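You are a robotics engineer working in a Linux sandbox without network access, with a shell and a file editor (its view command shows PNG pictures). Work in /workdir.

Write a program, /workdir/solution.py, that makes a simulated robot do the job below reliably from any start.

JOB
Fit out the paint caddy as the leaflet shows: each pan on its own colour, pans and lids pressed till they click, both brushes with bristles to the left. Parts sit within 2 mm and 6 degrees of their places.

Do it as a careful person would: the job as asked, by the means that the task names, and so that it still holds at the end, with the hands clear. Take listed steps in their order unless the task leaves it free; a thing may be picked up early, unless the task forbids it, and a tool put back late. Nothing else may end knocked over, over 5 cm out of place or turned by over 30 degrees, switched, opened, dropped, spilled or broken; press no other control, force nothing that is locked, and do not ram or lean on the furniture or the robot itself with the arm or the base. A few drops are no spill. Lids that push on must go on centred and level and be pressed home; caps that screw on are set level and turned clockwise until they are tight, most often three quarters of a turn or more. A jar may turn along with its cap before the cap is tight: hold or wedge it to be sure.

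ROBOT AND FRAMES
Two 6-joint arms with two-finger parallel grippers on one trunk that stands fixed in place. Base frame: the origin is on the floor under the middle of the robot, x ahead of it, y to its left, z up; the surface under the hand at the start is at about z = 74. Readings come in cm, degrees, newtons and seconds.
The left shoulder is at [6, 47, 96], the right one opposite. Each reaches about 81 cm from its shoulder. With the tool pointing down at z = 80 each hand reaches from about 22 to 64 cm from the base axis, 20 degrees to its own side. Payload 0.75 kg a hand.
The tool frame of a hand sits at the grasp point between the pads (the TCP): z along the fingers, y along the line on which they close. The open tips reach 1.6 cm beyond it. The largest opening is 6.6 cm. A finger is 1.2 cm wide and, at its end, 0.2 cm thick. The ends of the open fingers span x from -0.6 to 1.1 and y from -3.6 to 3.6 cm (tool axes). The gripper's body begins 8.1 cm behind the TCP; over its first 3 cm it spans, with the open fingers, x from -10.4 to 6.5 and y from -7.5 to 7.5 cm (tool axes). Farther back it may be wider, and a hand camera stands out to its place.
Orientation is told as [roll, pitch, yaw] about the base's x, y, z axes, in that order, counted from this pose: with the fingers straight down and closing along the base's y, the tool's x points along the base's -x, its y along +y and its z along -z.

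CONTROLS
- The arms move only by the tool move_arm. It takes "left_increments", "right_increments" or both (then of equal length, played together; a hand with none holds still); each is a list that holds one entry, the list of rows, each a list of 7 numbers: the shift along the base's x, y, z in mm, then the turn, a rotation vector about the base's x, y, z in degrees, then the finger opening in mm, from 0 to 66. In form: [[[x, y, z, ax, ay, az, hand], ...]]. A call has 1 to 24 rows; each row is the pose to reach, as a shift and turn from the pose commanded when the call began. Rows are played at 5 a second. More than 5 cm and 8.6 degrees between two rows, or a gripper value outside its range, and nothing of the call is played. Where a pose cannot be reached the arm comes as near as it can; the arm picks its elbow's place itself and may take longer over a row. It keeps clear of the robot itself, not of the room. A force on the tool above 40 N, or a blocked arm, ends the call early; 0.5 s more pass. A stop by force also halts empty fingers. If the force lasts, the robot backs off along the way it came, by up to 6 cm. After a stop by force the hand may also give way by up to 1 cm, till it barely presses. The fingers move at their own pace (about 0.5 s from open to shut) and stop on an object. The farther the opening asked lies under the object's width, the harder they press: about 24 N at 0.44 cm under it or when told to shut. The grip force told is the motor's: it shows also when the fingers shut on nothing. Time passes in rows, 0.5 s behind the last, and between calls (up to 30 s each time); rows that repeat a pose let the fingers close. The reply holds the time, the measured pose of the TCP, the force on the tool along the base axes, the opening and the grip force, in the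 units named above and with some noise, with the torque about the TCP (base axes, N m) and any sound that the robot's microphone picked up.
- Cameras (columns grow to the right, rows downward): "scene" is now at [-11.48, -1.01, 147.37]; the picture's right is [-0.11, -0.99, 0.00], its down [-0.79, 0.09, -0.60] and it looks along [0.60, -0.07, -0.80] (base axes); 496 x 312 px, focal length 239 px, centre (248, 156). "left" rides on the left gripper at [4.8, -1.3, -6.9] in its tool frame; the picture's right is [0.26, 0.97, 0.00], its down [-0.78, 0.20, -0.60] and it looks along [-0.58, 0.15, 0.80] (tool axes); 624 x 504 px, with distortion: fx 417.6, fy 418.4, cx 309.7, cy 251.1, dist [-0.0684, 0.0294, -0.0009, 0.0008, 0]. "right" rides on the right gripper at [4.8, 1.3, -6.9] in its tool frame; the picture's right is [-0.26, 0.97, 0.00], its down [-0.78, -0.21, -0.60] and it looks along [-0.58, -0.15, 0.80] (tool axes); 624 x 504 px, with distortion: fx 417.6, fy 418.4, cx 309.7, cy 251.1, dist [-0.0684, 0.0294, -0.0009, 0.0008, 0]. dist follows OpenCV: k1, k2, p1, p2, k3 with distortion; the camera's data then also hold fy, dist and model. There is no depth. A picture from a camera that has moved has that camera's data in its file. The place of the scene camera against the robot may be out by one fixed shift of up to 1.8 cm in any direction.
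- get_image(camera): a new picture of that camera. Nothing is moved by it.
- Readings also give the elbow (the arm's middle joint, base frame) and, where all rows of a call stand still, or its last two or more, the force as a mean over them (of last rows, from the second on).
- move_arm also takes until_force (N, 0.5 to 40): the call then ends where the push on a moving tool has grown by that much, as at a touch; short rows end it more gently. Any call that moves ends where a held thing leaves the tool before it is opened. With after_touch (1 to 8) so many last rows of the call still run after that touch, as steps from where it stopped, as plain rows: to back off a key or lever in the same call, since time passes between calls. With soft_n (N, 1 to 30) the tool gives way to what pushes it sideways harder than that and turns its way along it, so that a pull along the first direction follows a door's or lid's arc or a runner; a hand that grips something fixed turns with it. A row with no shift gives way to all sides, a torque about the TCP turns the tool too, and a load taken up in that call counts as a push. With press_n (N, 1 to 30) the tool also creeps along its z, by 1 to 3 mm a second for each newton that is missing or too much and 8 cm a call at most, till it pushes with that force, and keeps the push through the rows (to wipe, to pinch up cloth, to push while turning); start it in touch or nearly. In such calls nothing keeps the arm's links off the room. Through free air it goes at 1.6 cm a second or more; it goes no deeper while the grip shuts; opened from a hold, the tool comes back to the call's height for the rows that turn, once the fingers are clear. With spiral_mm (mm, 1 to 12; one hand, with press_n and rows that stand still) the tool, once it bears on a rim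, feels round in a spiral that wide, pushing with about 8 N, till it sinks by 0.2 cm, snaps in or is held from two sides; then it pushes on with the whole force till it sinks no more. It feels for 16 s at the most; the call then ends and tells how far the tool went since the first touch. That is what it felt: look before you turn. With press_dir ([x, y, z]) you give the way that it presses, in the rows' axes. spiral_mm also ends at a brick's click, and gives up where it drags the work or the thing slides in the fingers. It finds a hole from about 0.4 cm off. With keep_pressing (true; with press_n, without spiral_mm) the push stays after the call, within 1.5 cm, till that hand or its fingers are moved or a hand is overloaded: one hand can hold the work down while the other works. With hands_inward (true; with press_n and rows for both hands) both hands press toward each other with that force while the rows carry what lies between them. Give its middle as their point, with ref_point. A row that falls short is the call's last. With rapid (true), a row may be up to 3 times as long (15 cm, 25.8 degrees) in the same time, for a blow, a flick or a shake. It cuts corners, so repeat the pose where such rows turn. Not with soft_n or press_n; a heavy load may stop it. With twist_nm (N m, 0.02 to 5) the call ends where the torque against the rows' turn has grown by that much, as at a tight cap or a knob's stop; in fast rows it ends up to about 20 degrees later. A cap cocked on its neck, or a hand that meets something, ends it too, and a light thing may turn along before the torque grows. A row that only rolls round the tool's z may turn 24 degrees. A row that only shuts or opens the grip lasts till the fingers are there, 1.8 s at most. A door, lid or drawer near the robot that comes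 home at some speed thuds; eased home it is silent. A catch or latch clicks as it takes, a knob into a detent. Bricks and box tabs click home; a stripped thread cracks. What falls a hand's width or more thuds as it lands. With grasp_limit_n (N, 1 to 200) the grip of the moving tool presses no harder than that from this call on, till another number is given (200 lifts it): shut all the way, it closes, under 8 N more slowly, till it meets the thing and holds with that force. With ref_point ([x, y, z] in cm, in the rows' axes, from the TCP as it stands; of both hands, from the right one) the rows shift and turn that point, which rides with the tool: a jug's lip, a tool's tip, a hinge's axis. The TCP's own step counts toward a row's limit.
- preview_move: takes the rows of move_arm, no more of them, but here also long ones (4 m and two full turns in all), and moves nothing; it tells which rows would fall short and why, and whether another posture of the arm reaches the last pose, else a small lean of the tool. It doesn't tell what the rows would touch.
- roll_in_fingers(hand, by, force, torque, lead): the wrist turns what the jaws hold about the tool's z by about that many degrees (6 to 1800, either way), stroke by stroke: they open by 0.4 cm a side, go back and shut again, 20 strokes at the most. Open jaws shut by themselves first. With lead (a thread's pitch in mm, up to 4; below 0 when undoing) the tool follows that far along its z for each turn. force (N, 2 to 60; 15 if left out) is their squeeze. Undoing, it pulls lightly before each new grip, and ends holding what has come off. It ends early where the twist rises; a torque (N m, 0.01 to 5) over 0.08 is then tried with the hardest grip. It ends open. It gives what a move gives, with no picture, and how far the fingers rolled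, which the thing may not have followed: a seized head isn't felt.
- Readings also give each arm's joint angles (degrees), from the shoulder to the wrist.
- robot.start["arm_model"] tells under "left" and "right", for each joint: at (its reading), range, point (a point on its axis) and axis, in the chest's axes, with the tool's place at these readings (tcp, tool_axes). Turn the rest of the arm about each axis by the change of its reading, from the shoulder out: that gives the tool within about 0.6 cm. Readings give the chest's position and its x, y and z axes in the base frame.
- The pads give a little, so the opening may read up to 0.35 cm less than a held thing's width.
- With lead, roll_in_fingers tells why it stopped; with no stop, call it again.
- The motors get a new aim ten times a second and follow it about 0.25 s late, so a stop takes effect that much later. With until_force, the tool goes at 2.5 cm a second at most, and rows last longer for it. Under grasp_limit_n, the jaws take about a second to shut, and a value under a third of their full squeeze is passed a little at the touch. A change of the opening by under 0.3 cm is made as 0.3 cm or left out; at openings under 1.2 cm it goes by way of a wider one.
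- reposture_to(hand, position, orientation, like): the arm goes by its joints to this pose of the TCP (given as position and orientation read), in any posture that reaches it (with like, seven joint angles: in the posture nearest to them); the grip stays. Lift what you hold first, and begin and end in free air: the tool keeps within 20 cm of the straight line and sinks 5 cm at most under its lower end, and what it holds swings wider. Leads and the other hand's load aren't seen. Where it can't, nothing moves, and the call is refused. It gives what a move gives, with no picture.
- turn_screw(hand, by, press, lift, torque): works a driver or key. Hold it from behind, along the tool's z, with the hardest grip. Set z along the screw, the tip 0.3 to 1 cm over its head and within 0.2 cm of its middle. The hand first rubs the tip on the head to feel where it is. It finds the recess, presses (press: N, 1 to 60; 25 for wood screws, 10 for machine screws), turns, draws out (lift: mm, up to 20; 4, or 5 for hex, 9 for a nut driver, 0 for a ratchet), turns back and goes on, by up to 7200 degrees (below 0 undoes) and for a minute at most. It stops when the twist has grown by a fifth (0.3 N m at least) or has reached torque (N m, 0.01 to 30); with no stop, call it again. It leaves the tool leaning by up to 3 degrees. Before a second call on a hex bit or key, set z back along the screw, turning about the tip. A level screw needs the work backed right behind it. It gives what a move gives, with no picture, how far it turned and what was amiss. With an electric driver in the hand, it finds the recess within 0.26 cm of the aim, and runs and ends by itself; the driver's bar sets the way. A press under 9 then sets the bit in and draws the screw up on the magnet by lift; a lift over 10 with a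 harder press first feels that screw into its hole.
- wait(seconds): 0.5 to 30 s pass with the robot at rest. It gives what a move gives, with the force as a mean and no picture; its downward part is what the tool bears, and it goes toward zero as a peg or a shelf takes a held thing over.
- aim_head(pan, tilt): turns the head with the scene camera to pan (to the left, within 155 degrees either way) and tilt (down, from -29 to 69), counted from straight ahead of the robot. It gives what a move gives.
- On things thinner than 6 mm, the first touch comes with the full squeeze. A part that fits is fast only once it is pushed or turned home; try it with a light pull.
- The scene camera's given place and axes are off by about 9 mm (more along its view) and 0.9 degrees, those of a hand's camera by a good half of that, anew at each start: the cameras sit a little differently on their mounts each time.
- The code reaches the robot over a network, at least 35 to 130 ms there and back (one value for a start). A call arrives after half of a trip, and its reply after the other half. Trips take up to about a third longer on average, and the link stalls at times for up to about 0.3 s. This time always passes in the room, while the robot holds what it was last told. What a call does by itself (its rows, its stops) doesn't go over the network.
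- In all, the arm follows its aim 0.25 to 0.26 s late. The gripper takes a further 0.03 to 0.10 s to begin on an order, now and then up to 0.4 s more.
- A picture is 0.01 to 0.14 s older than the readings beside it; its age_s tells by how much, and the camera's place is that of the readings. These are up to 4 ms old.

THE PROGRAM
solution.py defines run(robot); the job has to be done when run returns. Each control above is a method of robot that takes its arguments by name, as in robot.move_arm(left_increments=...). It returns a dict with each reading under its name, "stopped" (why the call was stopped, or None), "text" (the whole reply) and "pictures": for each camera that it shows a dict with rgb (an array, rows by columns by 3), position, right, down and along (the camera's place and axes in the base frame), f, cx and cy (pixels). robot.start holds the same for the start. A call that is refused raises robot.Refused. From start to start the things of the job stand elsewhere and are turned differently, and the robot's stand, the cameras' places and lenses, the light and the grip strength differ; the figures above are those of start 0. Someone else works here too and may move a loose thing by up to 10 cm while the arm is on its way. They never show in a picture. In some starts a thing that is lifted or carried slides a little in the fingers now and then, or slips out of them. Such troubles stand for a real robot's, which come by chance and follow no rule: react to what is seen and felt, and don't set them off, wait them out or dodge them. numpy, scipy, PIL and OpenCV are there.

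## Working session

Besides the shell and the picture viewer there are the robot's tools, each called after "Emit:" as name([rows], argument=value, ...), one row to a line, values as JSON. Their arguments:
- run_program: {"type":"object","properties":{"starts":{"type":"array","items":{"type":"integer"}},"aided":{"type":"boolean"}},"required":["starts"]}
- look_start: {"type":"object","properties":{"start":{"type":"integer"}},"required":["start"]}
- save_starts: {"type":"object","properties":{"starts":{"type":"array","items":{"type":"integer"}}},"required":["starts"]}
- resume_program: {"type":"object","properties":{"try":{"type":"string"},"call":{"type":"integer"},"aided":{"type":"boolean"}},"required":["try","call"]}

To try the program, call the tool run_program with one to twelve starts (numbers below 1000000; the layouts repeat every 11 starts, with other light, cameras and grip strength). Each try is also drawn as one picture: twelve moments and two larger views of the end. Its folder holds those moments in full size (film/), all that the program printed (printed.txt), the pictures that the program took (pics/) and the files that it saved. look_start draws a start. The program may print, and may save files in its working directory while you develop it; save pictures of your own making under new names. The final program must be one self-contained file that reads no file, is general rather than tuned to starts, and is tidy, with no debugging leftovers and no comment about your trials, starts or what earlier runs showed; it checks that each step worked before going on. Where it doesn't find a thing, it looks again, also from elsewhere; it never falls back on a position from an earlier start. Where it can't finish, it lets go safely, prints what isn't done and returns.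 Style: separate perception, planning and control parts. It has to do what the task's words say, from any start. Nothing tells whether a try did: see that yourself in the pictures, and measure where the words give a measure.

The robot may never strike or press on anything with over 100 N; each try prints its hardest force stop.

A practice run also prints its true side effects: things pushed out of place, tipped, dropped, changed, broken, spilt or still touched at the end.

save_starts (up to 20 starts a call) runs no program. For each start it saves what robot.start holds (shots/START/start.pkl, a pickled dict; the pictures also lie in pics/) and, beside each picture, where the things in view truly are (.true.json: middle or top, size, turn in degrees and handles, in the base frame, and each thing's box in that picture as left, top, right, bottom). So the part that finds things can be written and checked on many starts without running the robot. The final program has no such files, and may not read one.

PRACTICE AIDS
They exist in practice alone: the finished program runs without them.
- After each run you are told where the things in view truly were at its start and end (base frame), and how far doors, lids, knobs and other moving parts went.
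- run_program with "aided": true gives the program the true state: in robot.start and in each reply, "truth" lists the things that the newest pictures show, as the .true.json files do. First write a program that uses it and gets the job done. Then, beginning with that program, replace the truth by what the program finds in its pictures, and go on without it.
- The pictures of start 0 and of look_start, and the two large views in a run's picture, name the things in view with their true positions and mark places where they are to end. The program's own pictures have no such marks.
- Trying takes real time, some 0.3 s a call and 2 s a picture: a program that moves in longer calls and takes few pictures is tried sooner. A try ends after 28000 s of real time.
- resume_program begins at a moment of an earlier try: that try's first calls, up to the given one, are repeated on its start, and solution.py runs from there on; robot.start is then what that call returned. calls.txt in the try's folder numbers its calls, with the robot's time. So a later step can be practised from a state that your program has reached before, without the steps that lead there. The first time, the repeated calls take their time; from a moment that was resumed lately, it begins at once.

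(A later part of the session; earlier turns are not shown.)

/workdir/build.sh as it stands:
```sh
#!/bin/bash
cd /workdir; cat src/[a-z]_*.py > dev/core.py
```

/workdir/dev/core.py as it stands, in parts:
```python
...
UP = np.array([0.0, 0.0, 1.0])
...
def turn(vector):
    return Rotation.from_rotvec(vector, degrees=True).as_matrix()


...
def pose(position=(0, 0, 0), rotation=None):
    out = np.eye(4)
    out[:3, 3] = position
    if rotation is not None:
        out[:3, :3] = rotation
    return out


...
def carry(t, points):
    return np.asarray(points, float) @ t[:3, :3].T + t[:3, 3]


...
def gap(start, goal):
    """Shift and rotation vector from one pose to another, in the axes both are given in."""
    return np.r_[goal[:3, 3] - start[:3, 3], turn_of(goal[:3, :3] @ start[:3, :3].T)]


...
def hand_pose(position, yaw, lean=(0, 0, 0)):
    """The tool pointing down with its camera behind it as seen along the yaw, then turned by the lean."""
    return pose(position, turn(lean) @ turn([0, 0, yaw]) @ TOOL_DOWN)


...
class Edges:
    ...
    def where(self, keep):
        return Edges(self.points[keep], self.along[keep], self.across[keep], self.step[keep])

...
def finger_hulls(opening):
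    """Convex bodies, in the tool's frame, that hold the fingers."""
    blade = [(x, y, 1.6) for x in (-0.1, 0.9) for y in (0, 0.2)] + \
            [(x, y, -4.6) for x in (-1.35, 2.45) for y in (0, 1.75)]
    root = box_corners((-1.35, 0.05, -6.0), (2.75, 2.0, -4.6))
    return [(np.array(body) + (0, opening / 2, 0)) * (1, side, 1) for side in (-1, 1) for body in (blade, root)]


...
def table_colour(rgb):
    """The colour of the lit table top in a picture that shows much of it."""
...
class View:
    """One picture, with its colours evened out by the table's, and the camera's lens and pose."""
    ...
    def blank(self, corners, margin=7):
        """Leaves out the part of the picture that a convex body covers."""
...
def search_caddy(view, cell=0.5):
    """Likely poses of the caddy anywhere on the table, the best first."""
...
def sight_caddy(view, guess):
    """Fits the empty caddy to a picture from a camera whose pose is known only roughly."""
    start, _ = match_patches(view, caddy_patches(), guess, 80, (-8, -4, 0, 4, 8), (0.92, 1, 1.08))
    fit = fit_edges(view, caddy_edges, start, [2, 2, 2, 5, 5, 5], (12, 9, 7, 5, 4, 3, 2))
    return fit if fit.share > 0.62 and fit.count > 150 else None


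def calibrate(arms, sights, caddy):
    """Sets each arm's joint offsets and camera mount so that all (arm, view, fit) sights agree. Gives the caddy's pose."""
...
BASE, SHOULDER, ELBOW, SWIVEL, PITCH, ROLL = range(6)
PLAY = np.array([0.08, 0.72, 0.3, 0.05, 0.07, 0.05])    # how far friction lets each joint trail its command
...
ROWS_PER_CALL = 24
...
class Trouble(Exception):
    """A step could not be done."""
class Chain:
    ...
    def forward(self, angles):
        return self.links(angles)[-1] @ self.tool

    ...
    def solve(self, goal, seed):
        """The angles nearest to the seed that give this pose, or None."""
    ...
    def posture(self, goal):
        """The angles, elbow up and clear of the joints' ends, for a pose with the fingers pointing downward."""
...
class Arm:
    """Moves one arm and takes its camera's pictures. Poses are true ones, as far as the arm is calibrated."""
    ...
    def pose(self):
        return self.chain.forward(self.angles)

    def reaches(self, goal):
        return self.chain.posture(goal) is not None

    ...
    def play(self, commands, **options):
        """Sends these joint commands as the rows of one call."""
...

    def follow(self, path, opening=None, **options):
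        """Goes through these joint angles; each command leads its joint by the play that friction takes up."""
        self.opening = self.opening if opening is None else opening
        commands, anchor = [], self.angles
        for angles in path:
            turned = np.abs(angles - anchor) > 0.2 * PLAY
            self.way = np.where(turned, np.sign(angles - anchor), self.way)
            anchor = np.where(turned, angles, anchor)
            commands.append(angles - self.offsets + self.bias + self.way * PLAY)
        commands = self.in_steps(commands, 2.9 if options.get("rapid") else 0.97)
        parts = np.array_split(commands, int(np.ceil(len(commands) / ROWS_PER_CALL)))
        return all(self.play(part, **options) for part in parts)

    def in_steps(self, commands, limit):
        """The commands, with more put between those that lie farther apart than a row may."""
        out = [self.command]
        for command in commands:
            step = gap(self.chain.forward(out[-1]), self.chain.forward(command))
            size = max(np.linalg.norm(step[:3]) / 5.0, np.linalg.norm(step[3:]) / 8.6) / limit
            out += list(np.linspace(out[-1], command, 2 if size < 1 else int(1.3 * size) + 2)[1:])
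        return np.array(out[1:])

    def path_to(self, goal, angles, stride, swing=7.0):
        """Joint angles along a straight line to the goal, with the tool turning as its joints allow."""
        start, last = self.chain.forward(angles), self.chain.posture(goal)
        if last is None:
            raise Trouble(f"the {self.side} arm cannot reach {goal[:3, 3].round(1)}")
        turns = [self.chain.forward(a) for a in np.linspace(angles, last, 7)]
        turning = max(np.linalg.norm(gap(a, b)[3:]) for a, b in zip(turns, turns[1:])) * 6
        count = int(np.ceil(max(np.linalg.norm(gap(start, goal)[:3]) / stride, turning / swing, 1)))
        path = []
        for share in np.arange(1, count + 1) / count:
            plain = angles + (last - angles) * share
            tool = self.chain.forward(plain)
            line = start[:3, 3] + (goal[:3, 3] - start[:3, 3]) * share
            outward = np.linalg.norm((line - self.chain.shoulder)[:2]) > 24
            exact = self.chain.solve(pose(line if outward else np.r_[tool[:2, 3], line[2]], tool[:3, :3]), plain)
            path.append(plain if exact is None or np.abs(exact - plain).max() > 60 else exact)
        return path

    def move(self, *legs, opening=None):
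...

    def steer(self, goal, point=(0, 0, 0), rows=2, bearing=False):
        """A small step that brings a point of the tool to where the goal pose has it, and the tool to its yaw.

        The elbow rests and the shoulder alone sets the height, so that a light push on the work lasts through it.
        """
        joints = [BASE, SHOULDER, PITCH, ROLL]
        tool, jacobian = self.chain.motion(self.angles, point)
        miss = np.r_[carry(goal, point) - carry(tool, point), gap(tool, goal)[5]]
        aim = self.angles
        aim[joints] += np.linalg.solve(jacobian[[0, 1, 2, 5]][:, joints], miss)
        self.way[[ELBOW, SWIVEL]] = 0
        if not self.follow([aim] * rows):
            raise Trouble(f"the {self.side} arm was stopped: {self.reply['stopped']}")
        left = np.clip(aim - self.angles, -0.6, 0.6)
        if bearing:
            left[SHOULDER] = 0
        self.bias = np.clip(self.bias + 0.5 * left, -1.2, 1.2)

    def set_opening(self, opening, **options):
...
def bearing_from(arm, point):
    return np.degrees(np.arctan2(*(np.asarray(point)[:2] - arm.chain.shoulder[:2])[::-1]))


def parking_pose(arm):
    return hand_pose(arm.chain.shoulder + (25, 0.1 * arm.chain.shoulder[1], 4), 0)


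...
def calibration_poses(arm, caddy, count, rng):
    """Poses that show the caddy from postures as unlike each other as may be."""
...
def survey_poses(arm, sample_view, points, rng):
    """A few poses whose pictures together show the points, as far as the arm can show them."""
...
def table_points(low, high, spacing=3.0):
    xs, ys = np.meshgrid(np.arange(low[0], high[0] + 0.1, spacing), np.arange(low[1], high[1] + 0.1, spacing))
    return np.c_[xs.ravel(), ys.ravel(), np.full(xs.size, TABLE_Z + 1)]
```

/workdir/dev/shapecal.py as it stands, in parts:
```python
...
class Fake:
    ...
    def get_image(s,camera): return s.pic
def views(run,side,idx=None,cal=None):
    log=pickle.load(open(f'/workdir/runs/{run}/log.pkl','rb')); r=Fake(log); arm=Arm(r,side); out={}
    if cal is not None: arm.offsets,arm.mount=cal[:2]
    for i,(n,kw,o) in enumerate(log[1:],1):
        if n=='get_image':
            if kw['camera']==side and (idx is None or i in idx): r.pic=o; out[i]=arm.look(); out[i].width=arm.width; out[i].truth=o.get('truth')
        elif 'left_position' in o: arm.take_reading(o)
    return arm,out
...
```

```bash
cd /workdir && python - <<'E'
s=open('src/f_arm.py').read()
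a=s.index('    def follow('); b=s.index('    def steer(')
s=s[:a]+'''    def follow(self, path, opening=None, **options):
        """Goes through these joint angles; each command leads its joint by the play that friction takes up."""
        self.opening = self.opening if opening is None else opening
        commands, anchor = [], self.angles
        for angles in path:
            turned = np.abs(angles - anchor) > 0.2 * PLAY
            self.way = np.where(turned, np.sign(angles - anchor), self.way)
            anchor = np.where(turned, angles, anchor)
            commands.append(angles - self.offsets + self.bias + self.way * PLAY)
        commands = self.in_steps(commands)
        parts = np.array_split(commands, int(np.ceil(len(commands) / ROWS_PER_CALL)))
        if not all(self.play(part, **options) for part in parts):
            raise Trouble(f"the {self.side} arm was stopped: {self.reply['stopped']}")

    def in_steps(self, commands):
        """The commands, with more put between those that lie farther apart than a row may."""
        out = [self.command]
        for command in commands:
            step = gap(self.chain.forward(out[-1]), self.chain.forward(command))
            size = max(np.linalg.norm(step[:3]) / 4.8, np.linalg.norm(step[3:]) / 8.3)
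            out += list(np.linspace(out[-1], command, 2 if size < 1 else int(1.3 * size) + 2)[1:])
        return np.array(out[1:])

    def path_to(self, goal, angles, stride):
        """Joint angles along a straight line to the goal, eased at both ends, with the tool turning as its joints allow."""
        start, last = self.chain.forward(angles), self.chain.posture(goal)
        if last is None:
            raise Trouble(f"the {self.side} arm cannot reach {goal[:3, 3].round(1)}")
        tools = [self.chain.forward(a) for a in np.linspace(angles, last, 7)]
        turning = max(np.linalg.norm(gap(a, b)[3:]) for a, b in zip(tools, tools[1:])) * 6
        rows = max(np.linalg.norm(gap(start, goal)[:3]) / stride, turning / 7.5, np.abs(last - angles)[:3].max() / 7)
        steps = np.r_[0.5, np.ones(int(rows)), 0.5] if rows > 0.5 else np.ones(1)
        path = []
        for share in np.cumsum(steps) / steps.sum():
            plain = angles + (last - angles) * share
            tool = self.chain.forward(plain)
            line = start[:3, 3] + (goal[:3, 3] - start[:3, 3]) * share
            outward = np.linalg.norm((line - self.chain.shoulder)[:2]) > 24
            exact = self.chain.solve(pose(line if outward else np.r_[tool[:2, 3], line[2]], tool[:3, :3]), plain)
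            path.append(plain if exact is None or np.abs(exact - plain).max() > 60 else exact)
        return path

    def move(self, *goals, stride=4.2, opening=None):
        """Goes through free air along straight lines, so many cm in each row."""
        path = [self.angles]
        for goal in goals:
            path += self.path_to(goal, path[-1], stride)
        self.follow(path[1:] + path[-1:], opening)
        self.learn(path[-1])

    def learn(self, aim, share=0.5):
        self.bias = np.clip(self.bias + share * np.clip(aim - self.angles, -0.6, 0.6), -1.5, 1.5)

    def settle(self, goal, within):
        """Corrects what a move has left."""
        for _ in range(3):
            if np.linalg.norm(gap(self.pose, goal)[:3]) > within:
                self.move(goal)

'''+s[b:]
s=s.replace('''        if not self.follow([aim] * rows):
            raise Trouble(f"the {self.side} arm was stopped: {self.reply['stopped']}")
        left = np.clip(aim - self.angles, -0.6, 0.6)
        if bearing:
            left[SHOULDER] = 0
        self.bias = np.clip(self.bias + 0.5 * left, -1.2, 1.2)
''','''        self.follow([aim] * rows)
        self.learn(aim, 0.5 * (np.arange(6) != SHOULDER) if bearing else 0.5)
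''')
open('src/f_arm.py','w').write(s)
E
./build.sh
cat > dev/trace.py <<'E'
"""dev only: logging robot wrapper, view store, checkpoints"""
import sys,time,pickle,json,glob,os; sys.path.insert(0,'/workdir/dev')
import core
from core import *
cv2.setNumThreads(1)
np.set_printoptions(precision=2,suppress=True,linewidth=220)
def extra(o): return [x for x in o['text'].split('\n') if x and not x.startswith(('t:','left_','right_','chest','head','left joints','right joints'))]
class Rec:
    now=None
    def __init__(s,robot,first=0): s.r=robot; s.start=robot.start; s.Refused=robot.Refused; s.log=[]; s.views=[]; s.n=first; s.tag=''; s.known={}; s.last=robot.start; Rec.now=s; s.note(robot.start)
    def note(s,o):
        if 'truth' in o: s.truth=o['truth']
        for t in o.get('truth',[]): s.known[(t['name'],round(t['centre'][0]),round(t['centre'][1]))]=t
    def __getattr__(s,n):
        if n.startswith('__') or n=='truth': raise AttributeError(n)
        def f(**kw):
            t=time.time(); o=getattr(s.r,n)(**kw); s.n+=1; s.note(o); s.last=o
            s.log.append((s.n,n,kw,{k:v for k,v in o.items() if k!='pictures'},time.time()-t)); 
            if n=='get_image': s.pic=o['pictures'][kw['camera']]
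            return o
        return f
    def save(s,**more): pickle.dump(dict(log=s.log,views=s.views,known=list(s.known.values()),start={k:v for k,v in s.start.items() if k!='pictures'},**more),open('rec.pkl','wb'))
_look=Arm.look
def look(self):
    v=_look(self); r=Rec.now
    if r:
        v.index=r.n
        r.views.append(dict(index=r.n,tag=r.tag,side=self.side,pose=v.pose,tool=v.tool,width=self.width,white=self.white,read_angles=v.read_angles,margin=self.finger_margin,truth=r.last.get('truth'),
            pic={k:x for k,x in r.pic.items() if k!='rgb'},jpg=cv2.imencode('.png',r.pic['rgb'])[1]))
    return v
Arm.look=look
def load(run):
    d=pickle.load(open(glob.glob(f'/workdir/runs/{run}*/rec.pkl')[0],'rb')); return d
def view_of(d):
    v=View(dict(d['pic'],rgb=cv2.imdecode(d['jpg'],1)),d['white']); v.__dict__.update({k:d[k] for k in('index','tag','side','pose','tool','width','read_angles','truth')})
    for hull in finger_hulls(v.width): v.blank(carry(v.tool,hull),d['margin'])
    return v
def kind_of(t):
    n=t['name']
    return 'lid' if 'lid' in n else 'cup' if 'cup' in n else 'dish' if 'dish' in n else 'brush' if 'brush' in n else n.split()[0] if 'pan' in n else 'caddy' if 'caddy' in n else None
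E
cat > solution.py <<'E'
import sys,time; sys.path.insert(0,'/workdir/dev')
from trace import *
E
mv dev/trace.py dev/rec.py
cat > solution.py <<'E'
import sys,time; sys.path.insert(0,'/workdir/dev')
from rec import *
def run(robot):
    robot=Rec(robot); arms=L,R=[Arm(robot,k) for k in('left','right')]; rng=np.random.default_rng(0); C=None; res=[]
    mv=Arm.move
    def move(a,*g,**k):
        b=a.bias.copy(); mv(a,*g,**k); res.append((robot.tag,a.side,a.chain.posture(g[-1]),a.angles,b,a.way.copy(),gap(g[-1],a.pose)))
    Arm.move=move
    try:
        for a in arms: a.move(parking_pose(a))
        robot.aim_head(pan=0,tilt=55); p=robot.get_image(camera='scene')['pictures']['scene']
        C=search_caddy(View(p,table_colour(p['rgb'])))[0]; sights=[]
        for a in arms:
            guess=None; own=[]; robot.tag='calib'
            for T in calibration_poses(a,C,7,rng):
                a.move(T); v=a.look()
                f=sight_caddy(v,search_caddy(v)[0] if guess is None else guess)
                if f: own.append((a,v,f)); guess,d=calibrate([a],own,f.pose if guess is None else guess)
            sights+=own; C,d=calibrate(arms,sights,C); a.finger_margin=6
            print(a.side,len(own),d,end='; ')
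            robot.tag='survey'
            for T in survey_poses(a,v,table_points((20,0 if a is L else -60),(76,62 if a is L else 2)),rng):
                a.move(T); a.look()
            for name in (['white','black','yellow','red','brown'] if a is L else ['cup','dish','lid','brush']):
                ts=sorted([t for t in robot.known.values() if kind_of(t)==name],key=lambda t:np.linalg.norm(t['centre']-a.chain.shoulder))
                if not ts: continue
                c=np.array(ts[0]['centre']); b=bearing_from(a,c); robot.tag='close '+name
                for lean in range(0,45,5):
                    T=hand_pose(c+UP,0 if name=='brush' else b+rng.uniform(-60,60),turn([0,0,b])@[0,-lean,0])
                    if name=='brush': T=hand_pose(c+UP,ts[0]['yaw']-90,turn([0,0,b])@[0,-lean,0])
                    H=T@pose((0,0,-8))
                    if a.reaches(T) and a.reaches(H):
                        a.move(H); a.look(); robot.tag='settle'; a.move(H); a.move(H); robot.tag='down'; a.move(T@pose((0,0,-4)),stride=2); robot.tag='up'; a.move(T@pose((0,0,-10))); break
            a.move(parking_pose(a))
    finally: robot.save(C=C,res=res)
E
rm -f runs/*/log.pkl.tmp; df -h /workdir | tail -1
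```

```text
/dev/vda        252G  2.1G   80G   3% /
```

Emit:
run_program(starts=[13,15,16,17,18,19,20,21,22,23,25], aided=true)

```text
start 13: the program ran to its end; ended at 153 s after 102 calls; force stops 0; side effects: none; picture: runs/018_start13/film.png
truly, at the start (base frame, cm): paint caddy middle [56.9, 8.1, 75.6], turned -88.0 degrees; steel water cup middle [38.5, 9.4, 75.8], turned -60.0 degrees; china mixing dish middle [37.1, -34.2, 74.9], turned 136.0 degrees; pocket brush middle [63.7, -23.0, 76.0], turned -168.0 degrees; steel water cup middle [53.5, -26.9, 75.8], turned -173.0 degrees; china mixing dish middle [39.9, -12.5, 74.9], turned -137.0 degrees; pocket brush middle [68.0, -22.0, 76.0], turned -168.0 degrees; white paint pan middle [51.0, 41.0, 74.8], turned -142.0 degrees; yellow paint pan middle [31.5, 32.2, 74.8], turned -125.0 degrees; orange paint pan middle [67.5, 32.7, 74.8], turned -11.0 degrees; red paint pan middle [55.5, 29.8, 74.8], turned 36.0 degrees; pink paint pan middle [63.9, 52.9, 74.8], turned -67.0 degrees; purple paint pan middle [39.5, 19.5, 74.8], turned -28.0 degrees; blue paint pan middle [57.7, 36.5, 74.8], turned 71.0 degrees; teal paint pan middle [69.8, 41.0, 74.8], turned 167.0 degrees; green paint pan middle [41.5, 32.6, 74.8], turned 165.0 degrees
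truly, at the end (base frame, cm): paint caddy middle [56.9, 8.1, 75.6], turned -88.0 degrees; steel water cup middle [38.5, 9.4, 75.8], turned -60.0 degrees; china mixing dish middle [37.1, -34.2, 74.9], turned 136.0 degrees; pocket brush middle [63.7, -23.0, 76.0], turned -168.0 degrees; steel water cup middle [53.5, -26.9, 75.8], turned -173.0 degrees; china mixing dish middle [39.9, -12.5, 74.9], turned -137.0 degrees; pocket brush middle [68.0, -22.0, 76.0], turned -168.0 degrees; white paint pan middle [51.0, 41.0, 74.8], turned -142.0 degrees; yellow paint pan middle [31.5, 32.2, 74.8], turned -125.0 degrees; orange paint pan middle [67.5, 32.7, 74.8], turned -11.0 degrees; red paint pan middle [55.5, 29.8, 74.8], turned 36.0 degrees; pink paint pan middle [63.9, 52.9, 74.8], turned -67.0 degrees; purple paint pan middle [39.5, 19.5, 74.8], turned -28.0 degrees; blue paint pan middle [57.7, 36.5, 74.8], turned 71.0 degrees; teal paint pan middle [69.8, 41.0, 74.8], turned 167.0 degrees; green paint pan middle [41.5, 32.6, 74.8], turned 165.0 degrees
left 7 [0.08 0.7 ]; right 7 [0.08 0.08];

start 15: the program ran to its end; ended at 153 s after 95 calls; force stops 0; side effects: none; picture: runs/018_start15/film.png
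truly, at the start (base frame, cm): paint caddy middle [55.0, 6.6, 75.6], turned -144.0 degrees; steel water cup middle [35.9, -16.9, 75.8], turned 168.0 degrees; china mixing dish middle [61.2, -25.5, 74.9], turned 18.0 degrees; pocket brush middle [67.5, -19.3, 76.0], turned 174.0 degrees; steel water cup middle [62.2, -13.9, 75.8], turned 2.0 degrees; china mixing dish middle [61.6, -40.9, 74.9], turned 108.0 degrees; pocket brush middle [71.9, -19.7, 76.0], turned 174.0 degrees; white paint pan middle [48.0, 59.9, 74.8], turned 67.0 degrees; yellow paint pan middle [38.0, 29.9, 74.8], turned -73.0 degrees; orange paint pan middle [67.1, 38.3, 74.8], turned -25.0 degrees; red paint pan middle [55.2, 28.8, 74.8], turned 7.0 degrees; pink paint pan middle [46.9, 45.0, 74.8], turned -108.0 degrees; purple paint pan middle [46.5, 25.8, 74.8], turned 94.0 degrees; blue paint pan middle [60.9, 32.6, 74.8], turned 113.0 degrees; teal paint pan middle [73.7, 45.5, 74.8], turned -55.0 degrees; green paint pan middle [44.7, 33.3, 74.8], turned -110.0 degrees
truly, at the end (base frame, cm): paint caddy middle [55.0, 6.6, 75.6], turned -144.0 degrees; steel water cup middle [35.9, -16.9, 75.8], turned 168.0 degrees; china mixing dish middle [61.2, -25.5, 74.9], turned 18.0 degrees; pocket brush middle [67.5, -19.3, 76.0], turned 174.0 degrees; steel water cup middle [62.2, -13.9, 75.8], turned 2.0 degrees; china mixing dish middle [61.6, -40.9, 74.9], turned 108.0 degrees; pocket brush middle [71.9, -19.7, 76.0], turned 174.0 degrees; white paint pan middle [48.0, 59.9, 74.8], turned 67.0 degrees; yellow paint pan middle [38.0, 29.9, 74.8], turned -73.0 degrees; orange paint pan middle [67.1, 38.3, 74.8], turned -25.0 degrees; red paint pan middle [55.1, 34.1, 74.8], turned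 7.0 degrees; pink paint pan middle [46.9, 45.0, 74.8], turned -108.0 degrees; purple paint pan middle [46.5, 25.8, 74.8], turned 94.0 degrees; blue paint pan middle [60.9, 32.6, 74.8], turned 113.0 degrees; green paint pan middle [44.7, 33.3, 74.8], turned -110.0 degrees; gold paint pan middle [63.7, 26.8, 74.8], turned 29.0 degrees
left 7 [0.06 0.7 ]; right 7 [0.06 0.06];

start 16: the program ran to its end; ended at 163 s after 107 calls; force stops 0; side effects: none; picture: runs/018_start16/film.png
truly, at the start (base frame, cm): paint caddy middle [47.8, 2.4, 75.6], turned -1.0 degrees; steel water cup middle [36.8, -34.2, 75.8], turned -126.0 degrees; china mixing dish middle [46.1, -41.6, 74.9], turned -141.0 degrees; pocket brush middle [66.4, -34.7, 76.0], turned -176.0 degrees; steel water cup middle [42.9, -12.2, 75.8], turned -103.0 degrees; china mixing dish middle [68.3, -21.6, 74.9], turned -25.0 degrees; pocket brush middle [70.7, -34.3, 76.0], turned -176.0 degrees; white paint pan middle [47.4, 31.2, 74.8], turned -138.0 degrees; orange paint pan middle [45.0, 16.8, 74.8], turned 138.0 degrees; red paint pan middle [51.1, 17.3, 74.8], turned -114.0 degrees; pink paint pan middle [62.9, 37.5, 74.8], turned -37.0 degrees; purple paint pan middle [27.7, 7.7, 74.8], turned -100.0 degrees; blue paint pan middle [49.3, 25.3, 74.8], turned -86.0 degrees; teal paint pan middle [51.3, 36.9, 74.8], turned -107.0 degrees; green paint pan middle [35.6, 22.5, 74.8], turned 70.0 degrees; gold paint pan middle [57.6, 24.6, 74.8], turned -78.0 degrees
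truly, at the end (base frame, cm): paint caddy middle [47.8, 2.4, 75.6], turned -1.0 degrees; steel water cup middle [32.1, -42.2, 75.8], turned -127.0 degrees; china mixing dish middle [46.1, -41.6, 74.9], turned -141.0 degrees; pocket brush middle [66.4, -34.7, 76.0], turned -176.0 degrees; steel water cup middle [42.9, -12.2, 75.8], turned -103.0 degrees; china mixing dish middle [68.3, -21.6, 74.9], turned -25.0 degrees; pocket brush middle [70.7, -34.3, 76.0], turned -176.0 degrees; white paint pan middle [47.4, 31.2, 74.8], turned -138.0 degrees; orange paint pan middle [45.0, 16.8, 74.8], turned 138.0 degrees; red paint pan middle [51.1, 17.3, 74.8], turned -114.0 degrees; pink paint pan middle [62.9, 37.5, 74.8], turned -37.0 degrees; purple paint pan middle [27.7, 7.7, 74.8], turned -100.0 degrees; blue paint pan middle [49.3, 25.3, 74.8], turned -86.0 degrees; teal paint pan middle [51.3, 36.9, 74.8], turned -107.0 degrees; green paint pan middle [35.6, 22.5, 74.8], turned 70.0 degrees; brown paint pan middle [38.9, 31.1, 74.8], turned 116.0 degrees
left 7 [0.07 0.7 ]; right 7 [0.07 0.07];

start 17: the program ran to its end; ended at 154 s after 101 calls; force stops 0; side effects: none; picture: runs/018_start17/film.png
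truly, at the start (base frame, cm): paint caddy middle [55.3, 1.1, 75.6], turned -6.0 degrees; steel water cup middle [67.1, -38.9, 75.8], turned 162.0 degrees; china mixing dish middle [66.2, -26.3, 74.9], turned 137.0 degrees; pocket brush middle [72.0, -26.3, 76.0], turned 177.0 degrees; steel water cup middle [56.1, -18.6, 75.8], turned 78.0 degrees; china mixing dish middle [64.1, -48.1, 74.9], turned -113.0 degrees; pocket brush middle [76.4, -26.5, 76.0], turned 177.0 degrees; white paint pan middle [43.5, 47.1, 74.8], turned 145.0 degrees; yellow paint pan middle [32.9, 33.0, 74.8], turned -106.0 degrees; orange paint pan middle [53.6, 30.4, 74.8], turned -123.0 degrees; red paint pan middle [59.4, 18.9, 74.8], turned 108.0 degrees; pink paint pan middle [62.9, 45.7, 74.8], turned 74.0 degrees; purple paint pan middle [32.1, 12.6, 74.8], turned 28.0 degrees; blue paint pan middle [53.9, 21.5, 74.8], turned 94.0 degrees; teal paint pan middle [63.8, 27.3, 74.8], turned 139.0 degrees; green paint pan middle [39.1, 24.6, 74.8], turned 71.0 degrees
truly, at the end (base frame, cm): paint caddy middle [55.3, 1.1, 75.6], turned -6.0 degrees; steel water cup middle [67.1, -38.9, 75.8], turned 162.0 degrees; china mixing dish middle [66.2, -26.3, 74.9], turned 137.0 degrees; pocket brush middle [72.0, -26.3, 76.0], turned 177.0 degrees; steel water cup middle [56.1, -18.6, 75.8], turned 78.0 degrees; china mixing dish middle [64.1, -48.1, 74.9], turned -113.0 degrees; pocket brush middle [76.4, -26.5, 76.0], turned 177.0 degrees; white paint pan middle [43.5, 47.1, 74.8], turned 145.0 degrees; yellow paint pan middle [32.9, 33.0, 74.8], turned -106.0 degrees; orange paint pan middle [53.6, 30.4, 74.8], turned -123.0 degrees; red paint pan middle [59.4, 18.9, 74.8], turned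 108.0 degrees; pink paint pan middle [62.9, 45.7, 74.8], turned 74.0 degrees; purple paint pan middle [32.1, 12.6, 74.8], turned 28.0 degrees; blue paint pan middle [53.9, 21.5, 74.8], turned 94.0 degrees; teal paint pan middle [63.8, 27.3, 74.8], turned 139.0 degrees; green paint pan middle [39.1, 24.6, 74.8], turned 71.0 degrees
left 7 [0.07 0.7 ]; right 7 [0.07 0.07];

start 18: the program ran to its end; ended at 165 s after 100 calls; force stops 0; side effects: none; picture: runs/018_start18/film.png
truly, at the start (base frame, cm): paint caddy middle [55.1, -8.7, 75.6], turned 91.0 degrees; steel water cup middle [70.2, -23.8, 75.8], turned 44.0 degrees; china mixing dish middle [34.1, -37.4, 74.9], turned 84.0 degrees; pocket brush middle [61.1, -37.0, 76.0], turned 176.0 degrees; steel water cup middle [32.9, -11.6, 75.8], turned -121.0 degrees; china mixing dish middle [72.2, -54.4, 74.9], turned -156.0 degrees; pocket brush middle [65.5, -37.2, 76.0], turned 176.0 degrees; white paint pan middle [53.3, 33.0, 74.8], turned -120.0 degrees; yellow paint pan middle [44.9, 28.5, 74.8], turned -60.0 degrees; orange paint pan middle [63.2, 25.2, 74.8], turned -9.0 degrees; red paint pan middle [51.7, 12.4, 74.8], turned -102.0 degrees; pink paint pan middle [61.4, 33.0, 74.8], turned -48.0 degrees; purple paint pan middle [41.6, 10.5, 74.8], turned 91.0 degrees; blue paint pan middle [57.7, 18.8, 74.8], turned -104.0 degrees; teal paint pan middle [72.5, 29.0, 74.8], turned 168.0 degrees; green paint pan middle [45.6, 16.3, 74.8], turned 173.0 degrees
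truly, at the end (base frame, cm): paint caddy middle [55.1, -8.7, 75.6], turned 91.0 degrees; steel water cup middle [70.2, -23.8, 75.8], turned 44.0 degrees; china mixing dish middle [34.1, -37.4, 74.9], turned 84.0 degrees; pocket brush middle [61.1, -37.0, 76.0], turned 176.0 degrees; steel water cup middle [32.9, -11.6, 75.8], turned -121.0 degrees; china mixing dish middle [72.2, -54.4, 74.9], turned -156.0 degrees; pocket brush middle [65.5, -37.2, 76.0], turned 176.0 degrees; white paint pan middle [53.3, 33.0, 74.8], turned -120.0 degrees; yellow paint pan middle [44.9, 28.5, 74.8], turned -60.0 degrees; orange paint pan middle [63.2, 25.2, 74.8], turned -9.0 degrees; red paint pan middle [51.7, 12.4, 74.8], turned -102.0 degrees; pink paint pan middle [61.4, 33.0, 74.8], turned -48.0 degrees; purple paint pan middle [41.6, 10.5, 74.8], turned 91.0 degrees; blue paint pan middle [57.7, 18.8, 74.8], turned -104.0 degrees; teal paint pan middle [72.5, 29.0, 74.8], turned 168.0 degrees; green paint pan middle [45.6, 16.3, 74.8], turned 173.0 degrees
left 7 [0.08 0.7 ]; right 7 [0.08 0.06];

start 19: the program ran to its end; ended at 161 s after 109 calls; force stops 0; side effects: none; picture: runs/018_start19/film.png
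truly, at the start (base frame, cm): paint caddy middle [60.4, 2.0, 75.6], turned -88.0 degrees; steel water cup middle [41.3, -19.9, 75.8], turned 157.0 degrees; china mixing dish middle [52.3, -21.1, 74.9], turned 46.0 degrees; pocket brush middle [70.1, -30.9, 76.0], turned -178.0 degrees; steel water cup middle [43.0, -8.5, 75.8], turned 121.0 degrees; china mixing dish middle [41.0, -29.6, 74.9], turned -77.0 degrees; pocket brush middle [74.5, -30.7, 76.0], turned -178.0 degrees; white paint pan middle [48.8, 42.8, 74.8], turned 46.0 degrees; yellow paint pan middle [42.1, 33.9, 74.8], turned 111.0 degrees; orange paint pan middle [59.6, 29.0, 74.8], turned 102.0 degrees; red paint pan middle [46.2, 14.4, 74.8], turned -139.0 degrees; pink paint pan middle [61.1, 44.3, 74.8], turned 155.0 degrees; purple paint pan middle [37.1, 23.0, 74.8], turned -134.0 degrees; blue paint pan middle [47.7, 23.1, 74.8], turned -171.0 degrees; teal paint pan middle [66.3, 39.6, 74.8], turned -112.0 degrees; green paint pan middle [52.6, 22.9, 74.8], turned -106.0 degrees
truly, at the end (base frame, cm): paint caddy middle [60.4, 2.0, 75.6], turned -88.0 degrees; steel water cup middle [41.3, -19.9, 75.8], turned 157.0 degrees; china mixing dish middle [52.3, -21.1, 74.9], turned 46.0 degrees; pocket brush middle [70.1, -30.9, 76.0], turned -178.0 degrees; steel water cup middle [43.0, -8.5, 75.8], turned 121.0 degrees; china mixing dish middle [41.0, -29.6, 74.9], turned -77.0 degrees; pocket brush middle [74.5, -30.7, 76.0], turned -178.0 degrees; white paint pan middle [48.8, 42.8, 74.8], turned 46.0 degrees; yellow paint pan middle [42.1, 33.9, 74.8], turned 111.0 degrees; red paint pan middle [46.2, 14.4, 74.8], turned -139.0 degrees; pink paint pan middle [61.1, 44.3, 74.8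], turned 155.0 degrees; purple paint pan middle [37.1, 23.0, 74.8], turned -134.0 degrees; blue paint pan middle [47.7, 23.1, 74.8], turned -171.0 degrees; green paint pan middle [52.6, 22.9, 74.8], turned -106.0 degrees; brown paint pan middle [41.6, 48.8, 74.8], turned -26.0 degrees; black paint pan middle [55.3, 43.1, 74.8], turned -121.0 degrees
left 7 [0.07 0.7 ]; right 7 [0.07 0.07];

start 20: the program ran to its end; ended at 169 s after 100 calls; force stops 0; side effects: none; picture: runs/018_start20/film.png
truly, at the start (base frame, cm): paint caddy middle [43.9, -6.1, 75.6], turned 5.0 degrees; steel water cup middle [41.8, -47.2, 75.8], turned -104.0 degrees; china mixing dish middle [34.3, -41.7, 74.9], turned 108.0 degrees; pocket brush middle [64.4, -33.0, 76.0], turned 156.0 degrees; steel water cup middle [51.6, -33.1, 75.8], turned -165.0 degrees; china mixing dish middle [31.5, -28.7, 74.9], turned -88.0 degrees; pocket brush middle [68.5, -34.7, 76.0], turned 156.0 degrees; white paint pan middle [45.9, 39.9, 74.8], turned 176.0 degrees; yellow paint pan middle [29.8, 27.1, 74.8], turned -109.0 degrees; orange paint pan middle [55.6, 22.0, 74.8], turned 152.0 degrees; red paint pan middle [43.7, 9.3, 74.8], turned 23.0 degrees; pink paint pan middle [52.6, 40.2, 74.8], turned -37.0 degrees; purple paint pan middle [49.2, 15.7, 74.8], turned 163.0 degrees; blue paint pan middle [40.2, 16.8, 74.8], turned 0.0 degrees; teal paint pan middle [66.6, 32.6, 74.8], turned 106.0 degrees; green paint pan middle [43.4, 27.2, 74.8], turned 5.0 degrees
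truly, at the end (base frame, cm): paint caddy middle [43.9, -6.1, 75.6], turned 5.0 degrees; steel water cup middle [41.8, -47.2, 75.8], turned -104.0 degrees; china mixing dish middle [34.3, -41.7, 74.9], turned 108.0 degrees; pocket brush middle [64.4, -33.0, 76.0], turned 156.0 degrees; steel water cup middle [51.6, -33.1, 75.8], turned -165.0 degrees; china mixing dish middle [31.5, -28.7, 74.9], turned -88.0 degrees; pocket brush middle [68.5, -34.7, 76.0], turned 156.0 degrees; white paint pan middle [45.9, 39.9, 74.8], turned 176.0 degrees; yellow paint pan middle [29.8, 27.1, 74.8], turned -109.0 degrees; orange paint pan middle [55.6, 22.0, 74.8], turned 152.0 degrees; red paint pan middle [43.7, 9.3, 74.8], turned 23.0 degrees; pink paint pan middle [52.6, 40.2, 74.8], turned -37.0 degrees; purple paint pan middle [49.2, 15.7, 74.8], turned 163.0 degrees; blue paint pan middle [40.2, 16.8, 74.8], turned 0.0 degrees; teal paint pan middle [66.6, 32.6, 74.8], turned 106.0 degrees; green paint pan middle [43.4, 27.2, 74.8], turned 5.0 degrees
left 7 [0.06 0.7 ]; right 7 [0.06 0.07];

start 21: the program ran to its end; ended at 162 s after 99 calls; force stops 0; side effects: none; picture: runs/018_start21/film.png
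truly, at the start (base frame, cm): paint caddy middle [51.3, -2.5, 75.6], turned -2.0 degrees; steel water cup middle [41.4, -35.2, 75.8], turned -26.0 degrees; china mixing dish middle [28.3, -28.6, 74.9], turned 115.0 degrees; pocket brush middle [61.0, -35.0, 76.0], turned -172.0 degrees; steel water cup middle [66.6, -20.1, 75.8], turned 33.0 degrees; china mixing dish middle [75.0, -36.2, 74.9], turned -142.0 degrees; pocket brush middle [65.3, -34.3, 76.0], turned -172.0 degrees; white paint pan middle [53.2, 48.4, 74.8], turned -40.0 degrees; yellow paint pan middle [34.3, 32.1, 74.8], turned 162.0 degrees; orange paint pan middle [57.1, 30.4, 74.8], turned -132.0 degrees; red paint pan middle [55.6, 12.4, 74.8], turned -79.0 degrees; pink paint pan middle [56.2, 40.4, 74.8], turned 120.0 degrees; purple paint pan middle [41.6, 18.6, 74.8], turned 22.0 degrees; blue paint pan middle [51.0, 25.1, 74.8], turned -29.0 degrees; teal paint pan middle [74.1, 27.9, 74.8], turned -62.0 degrees; green paint pan middle [36.0, 14.8, 74.8], turned -43.0 degrees
truly, at the end (base frame, cm): paint caddy middle [51.3, -2.5, 75.6], turned -2.0 degrees; steel water cup middle [41.4, -35.2, 75.8], turned -26.0 degrees; china mixing dish middle [28.3, -28.6, 74.9], turned 115.0 degrees; pocket brush middle [61.0, -35.0, 76.0], turned -172.0 degrees; steel water cup middle [66.6, -20.1, 75.8], turned 33.0 degrees; china mixing dish middle [75.0, -36.2, 74.9], turned -142.0 degrees; pocket brush middle [65.3, -34.3, 76.0], turned -172.0 degrees; white paint pan middle [49.6, 41.3, 74.8], turned -38.0 degrees; yellow paint pan middle [34.3, 32.1, 74.8], turned 162.0 degrees; orange paint pan middle [57.1, 30.4, 74.8], turned -132.0 degrees; red paint pan middle [55.6, 12.4, 74.8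], turned -79.0 degrees; pink paint pan middle [56.2, 40.4, 74.8], turned 120.0 degrees; purple paint pan middle [41.6, 18.6, 74.8], turned 22.0 degrees; blue paint pan middle [51.0, 25.1, 74.8], turned -29.0 degrees; teal paint pan middle [74.1, 27.9, 74.8], turned -62.0 degrees; green paint pan middle [36.0, 14.8, 74.8], turned -43.0 degrees
left 7 [0.07 0.7 ]; right 7 [0.07 0.07];

start 22: the program ran to its end; ended at 154 s after 100 calls; force stops 0; side effects: none; picture: runs/018_start22/film.png
truly, at the start (base frame, cm): paint caddy middle [47.9, -3.4, 75.6], turned -95.0 degrees; steel water cup middle [47.0, -39.6, 75.8], turned -2.0 degrees; china mixing dish middle [48.0, -33.5, 74.9], turned 165.0 degrees; pocket brush middle [70.1, -23.8, 76.0], turned -178.0 degrees; steel water cup middle [48.1, -24.9, 75.8], turned 90.0 degrees; china mixing dish middle [53.0, -48.3, 74.9], turned 135.0 degrees; pocket brush middle [74.5, -23.5, 76.0], turned -178.0 degrees; white paint pan middle [46.8, 34.5, 74.8], turned -165.0 degrees; yellow paint pan middle [34.7, 33.8, 74.8], turned 124.0 degrees; orange paint pan middle [55.4, 21.3, 74.8], turned -80.0 degrees; red paint pan middle [47.8, 18.9, 74.8], turned 125.0 degrees; pink paint pan middle [48.4, 43.7, 74.8], turned -109.0 degrees; purple paint pan middle [37.7, 25.8, 74.8], turned 96.0 degrees; blue paint pan middle [63.0, 24.0, 74.8], turned -102.0 degrees; teal paint pan middle [54.1, 37.0, 74.8], turned 131.0 degrees; green paint pan middle [40.9, 20.0, 74.8], turned -86.0 degrees
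truly, at the end (base frame, cm): paint caddy middle [47.9, -3.4, 75.6], turned -95.0 degrees; steel water cup middle [47.0, -39.6, 75.8], turned -2.0 degrees; china mixing dish middle [48.0, -33.5, 74.9], turned 165.0 degrees; pocket brush middle [70.1, -23.8, 76.0], turned -178.0 degrees; steel water cup middle [48.1, -24.9, 75.8], turned 90.0 degrees; china mixing dish middle [53.0, -48.3, 74.9], turned 135.0 degrees; pocket brush middle [74.5, -23.5, 76.0], turned -178.0 degrees; white paint pan middle [46.8, 34.5, 74.8], turned -165.0 degrees; yellow paint pan middle [34.7, 33.8, 74.8], turned 124.0 degrees; orange paint pan middle [55.4, 21.3, 74.8], turned -80.0 degrees; red paint pan middle [48.0, 24.2, 74.8], turned 127.0 degrees; pink paint pan middle [48.4, 43.7, 74.8], turned -109.0 degrees; purple paint pan middle [37.7, 25.8, 74.8], turned 96.0 degrees; blue paint pan middle [63.0, 24.0, 74.8], turned -102.0 degrees; teal paint pan middle [54.1, 37.0, 74.8], turned 131.0 degrees; green paint pan middle [40.9, 20.0, 74.8], turned -86.0 degrees
left 7 [0.07 0.7 ]; right 7 [0.07 0.07];

start 23: the program ran to its end; ended at 157 s after 100 calls; force stops 0; side effects: none; picture: runs/018_start23/film.png
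truly, at the start (base frame, cm): paint caddy middle [47.5, -4.2, 75.6], turned -82.0 degrees; steel water cup middle [65.2, -5.4, 75.8], turned 20.0 degrees; china mixing dish middle [51.0, -45.1, 74.9], turned 88.0 degrees; pocket brush middle [66.8, -31.8, 76.0], turned -158.0 degrees; steel water cup middle [40.8, -45.3, 75.8], turned -96.0 degrees; china mixing dish middle [63.2, -48.4, 74.9], turned -156.0 degrees; pocket brush middle [70.9, -30.0, 76.0], turned -158.0 degrees; white paint pan middle [52.7, 41.8, 74.8], turned -75.0 degrees; yellow paint pan middle [36.9, 32.4, 74.8], turned 85.0 degrees; orange paint pan middle [59.8, 28.2, 74.8], turned -119.0 degrees; red paint pan middle [58.0, 19.5, 74.8], turned -74.0 degrees; pink paint pan middle [60.2, 34.7, 74.8], turned -60.0 degrees; purple paint pan middle [33.5, 16.8, 74.8], turned 35.0 degrees; blue paint pan middle [46.5, 28.0, 74.8], turned 141.0 degrees; teal paint pan middle [68.2, 25.9, 74.8], turned 145.0 degrees; green paint pan middle [52.4, 23.2, 74.8], turned -156.0 degrees
truly, at the end (base frame, cm): paint caddy middle [47.5, -4.2, 75.6], turned -82.0 degrees; steel water cup middle [65.2, -5.4, 75.8], turned 20.0 degrees; china mixing dish middle [51.0, -45.1, 74.9], turned 88.0 degrees; pocket brush middle [66.8, -31.8, 76.0], turned -158.0 degrees; steel water cup middle [40.8, -45.3, 75.8], turned -96.0 degrees; china mixing dish middle [63.2, -48.4, 74.9], turned -156.0 degrees; pocket brush middle [70.9, -30.0, 76.0], turned -158.0 degrees; white paint pan middle [52.7, 41.8, 74.8], turned -75.0 degrees; yellow paint pan middle [36.9, 32.4, 74.8], turned 85.0 degrees; orange paint pan middle [59.8, 28.2, 74.8], turned -119.0 degrees; red paint pan middle [58.0, 19.5, 74.8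], turned -74.0 degrees; pink paint pan middle [60.2, 34.7, 74.8], turned -60.0 degrees; purple paint pan middle [33.5, 16.8, 74.8], turned 35.0 degrees; blue paint pan middle [46.5, 28.0, 74.8], turned 141.0 degrees; teal paint pan middle [68.2, 25.9, 74.8], turned 145.0 degrees; green paint pan middle [52.4, 23.2, 74.8], turned -156.0 degrees
left 7 [0.07 0.7 ]; right 6 [0.07 0.08];

start 25: the program ran to its end; ended at 164 s after 106 calls; force stops 0; side effects: none; picture: runs/018_start25/film.png
truly, at the start (base frame, cm): paint caddy middle [45.3, 10.9, 75.6], turned 35.0 degrees; steel water cup middle [47.5, -21.4, 75.8], turned 13.0 degrees; china mixing dish middle [58.8, -32.5, 74.9], turned 148.0 degrees; pocket brush middle [67.6, -14.2, 76.0], turned 149.0 degrees; steel water cup middle [36.8, -25.4, 75.8], turned -4.0 degrees; china mixing dish middle [30.5, -25.3, 74.9], turned 157.0 degrees; pocket brush middle [71.4, -16.4, 76.0], turned 149.0 degrees; white paint pan middle [54.9, 53.5, 74.8], turned -126.0 degrees; yellow paint pan middle [37.0, 41.2, 74.8], turned -53.0 degrees; orange paint pan middle [68.4, 40.6, 74.8], turned 175.0 degrees; red paint pan middle [47.4, 34.2, 74.8], turned 3.0 degrees; pink paint pan middle [72.3, 47.4, 74.8], turned -71.0 degrees; purple paint pan middle [32.3, 30.6, 74.8], turned 5.0 degrees; blue paint pan middle [53.5, 34.9, 74.8], turned 144.0 degrees; teal paint pan middle [55.7, 41.2, 74.8], turned -141.0 degrees; green paint pan middle [40.8, 36.0, 74.8], turned 53.0 degrees
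truly, at the end (base frame, cm): paint caddy middle [45.3, 10.9, 75.6], turned 35.0 degrees; steel water cup middle [47.5, -21.4, 75.8], turned 13.0 degrees; china mixing dish middle [58.8, -32.5, 74.9], turned 148.0 degrees; pocket brush middle [67.6, -14.2, 76.0], turned 149.0 degrees; steel water cup middle [36.8, -25.4, 75.8], turned -4.0 degrees; china mixing dish middle [30.5, -25.3, 74.9], turned 157.0 degrees; pocket brush middle [71.4, -16.4, 76.0], turned 149.0 degrees; white paint pan middle [54.9, 53.5, 74.8], turned -126.0 degrees; yellow paint pan middle [37.0, 41.2, 74.8], turned -53.0 degrees; orange paint pan middle [68.4, 40.6, 74.8], turned 175.0 degrees; red paint pan middle [47.4, 34.2, 74.8], turned 3.0 degrees; pink paint pan middle [72.3, 47.4, 74.8], turned -71.0 degrees; purple paint pan middle [32.3, 30.6, 74.8], turned 5.0 degrees; blue paint pan middle [53.5, 34.9, 74.8], turned 144.0 degrees; teal paint pan middle [55.7, 41.2, 74.8], turned -141.0 degrees; green paint pan middle [40.8, 36.0, 74.8], turned 53.0 degrees
left 7 [0.08 0.7 ]; right 7 [0.08 0.07];
```

```bash
cd /workdir && cat > tmp/t.py <<'E'
import sys; sys.path.insert(0,'dev')
from rec import *
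R=[]
for s in [13,15,16,17,18,19,20,21,22,23,25]:
    d=load(f'018_start{s}'); R+=d['res']
    if s==13: print(sum(l[4] for l in d['log']), [ (n,np.mean([l[4] for l in d['log'] if l[1]==n]).round(1)) for n in('move_arm','get_image')])
for tag in('survey','close','settle','down','up'):
    r=[x for x in R if x[0].startswith(tag)]
    e=np.array([x[3]-x[2] for x in r]); g=np.array([x[6] for x in r]); w=np.array([x[5] for x in r]); b=np.array([x[4] for x in r])
    print(tag,len(r),'\n q err mean',e.mean(0),'sd',e.std(0),'along way',(e*w).mean(0),'\n without bias mean',(e-b).mean(0),'sd',(e-b).std(0),'\n cart mean',g.mean(0),'sd',g.std(0),'p50/90/max',np.percentile(np.linalg.norm(g[:,:3],axis=1),[50,90,100]))
E
python tmp/t.py
```

```text
189.3306269645691 [('move_arm', np.float64(2.1)), ('get_image', np.float64(1.5))]
survey 157 
 q err mean [-0.1   0.06 -0.53  0.05  0.31 -0.01] sd [0.46 0.65 0.9  0.74 0.9  0.44] along way [ 0.    0.28 -0.07 -0.23 -0.31  0.02] 
 without bias mean [-0.28  0.6  -0.89  0.5   0.95 -0.11] sd [0.41 0.61 0.93 0.67 0.91 0.4 ] 
 cart mean [ 0.08  0.01  0.16 -0.13 -0.1   0.05] sd [0.18 0.16 0.36 0.68 0.81 0.35] p50/90/max [0.42 0.69 1.07]
close 69 
 q err mean [ 0.02 -0.19  0.32  0.16  0.28 -0.1 ] sd [0.5  1.11 1.4  0.9  1.52 0.88] along way [-0.12  0.13 -0.41  0.01 -0.17  0.24] 
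 without bias mean [-0.28 -0.24  0.27  0.83  0.8  -0.61] sd [0.33 1.07 1.2  0.8  1.52 0.82] 
 cart mean [-0.28 -0.03 -0.1   0.08  0.43  0.02] sd [0.29 0.22 0.82 0.58 0.79 0.53] p50/90/max [0.63 1.14 4.02]
settle 138 
 q err mean [ 0.03 -0.01  0.23  0.19  0.26 -0.19] sd [0.31 0.99 1.12 0.74 1.34 0.76] along way [-0.21 -0.57 -0.8  -0.52 -0.95 -0.5 ] 
 without bias mean [-0.27 -0.1   0.21  0.89  0.81 -0.75] sd [0.36 1.19 1.21 0.91 1.59 0.97] 
 cart mean [-0.26 -0.01 -0.17  0.08  0.49  0.06] sd [0.21 0.15 0.71 0.44 0.68 0.32] p50/90/max [0.5  0.97 3.86]
down 69 
 q err mean [ 0.02 -0.31  0.3   0.17  0.43 -0.19] sd [0.2  1.32 0.8  0.65 1.55 0.69] along way [-0.06 -0.31  0.06 -0.34 -0.41 -0.38] 
 without bias mean [-0.26 -0.38  0.32  0.91  0.97 -0.8 ] sd [0.37 1.63 1.13 0.98 1.89 1.07] 
 cart mean [-0.27 -0.03  0.03 -0.03  0.45  0.08] sd [0.22 0.13 0.85 0.36 0.58 0.27] p50/90/max [0.38 0.86 4.62]
up 91 
 q err mean [-0.1  -0.18 -0.26  0.1   0.37 -0.14] sd [0.29 1.11 1.26 0.58 1.62 0.58] along way [ 0.06  0.18  0.06 -0.09  0.35 -0.2 ] 
 without bias mean [-0.36 -0.14 -0.23  0.93  0.98 -0.81] sd [0.41 1.33 1.62 0.85 1.93 0.97] 
 cart mean [-0.06 -0.02  0.1  -0.11 -0.05  0.07] sd [0.21 0.17 0.96 0.43 0.96 0.32] p50/90/max [0.43 1.07 4.87]
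```

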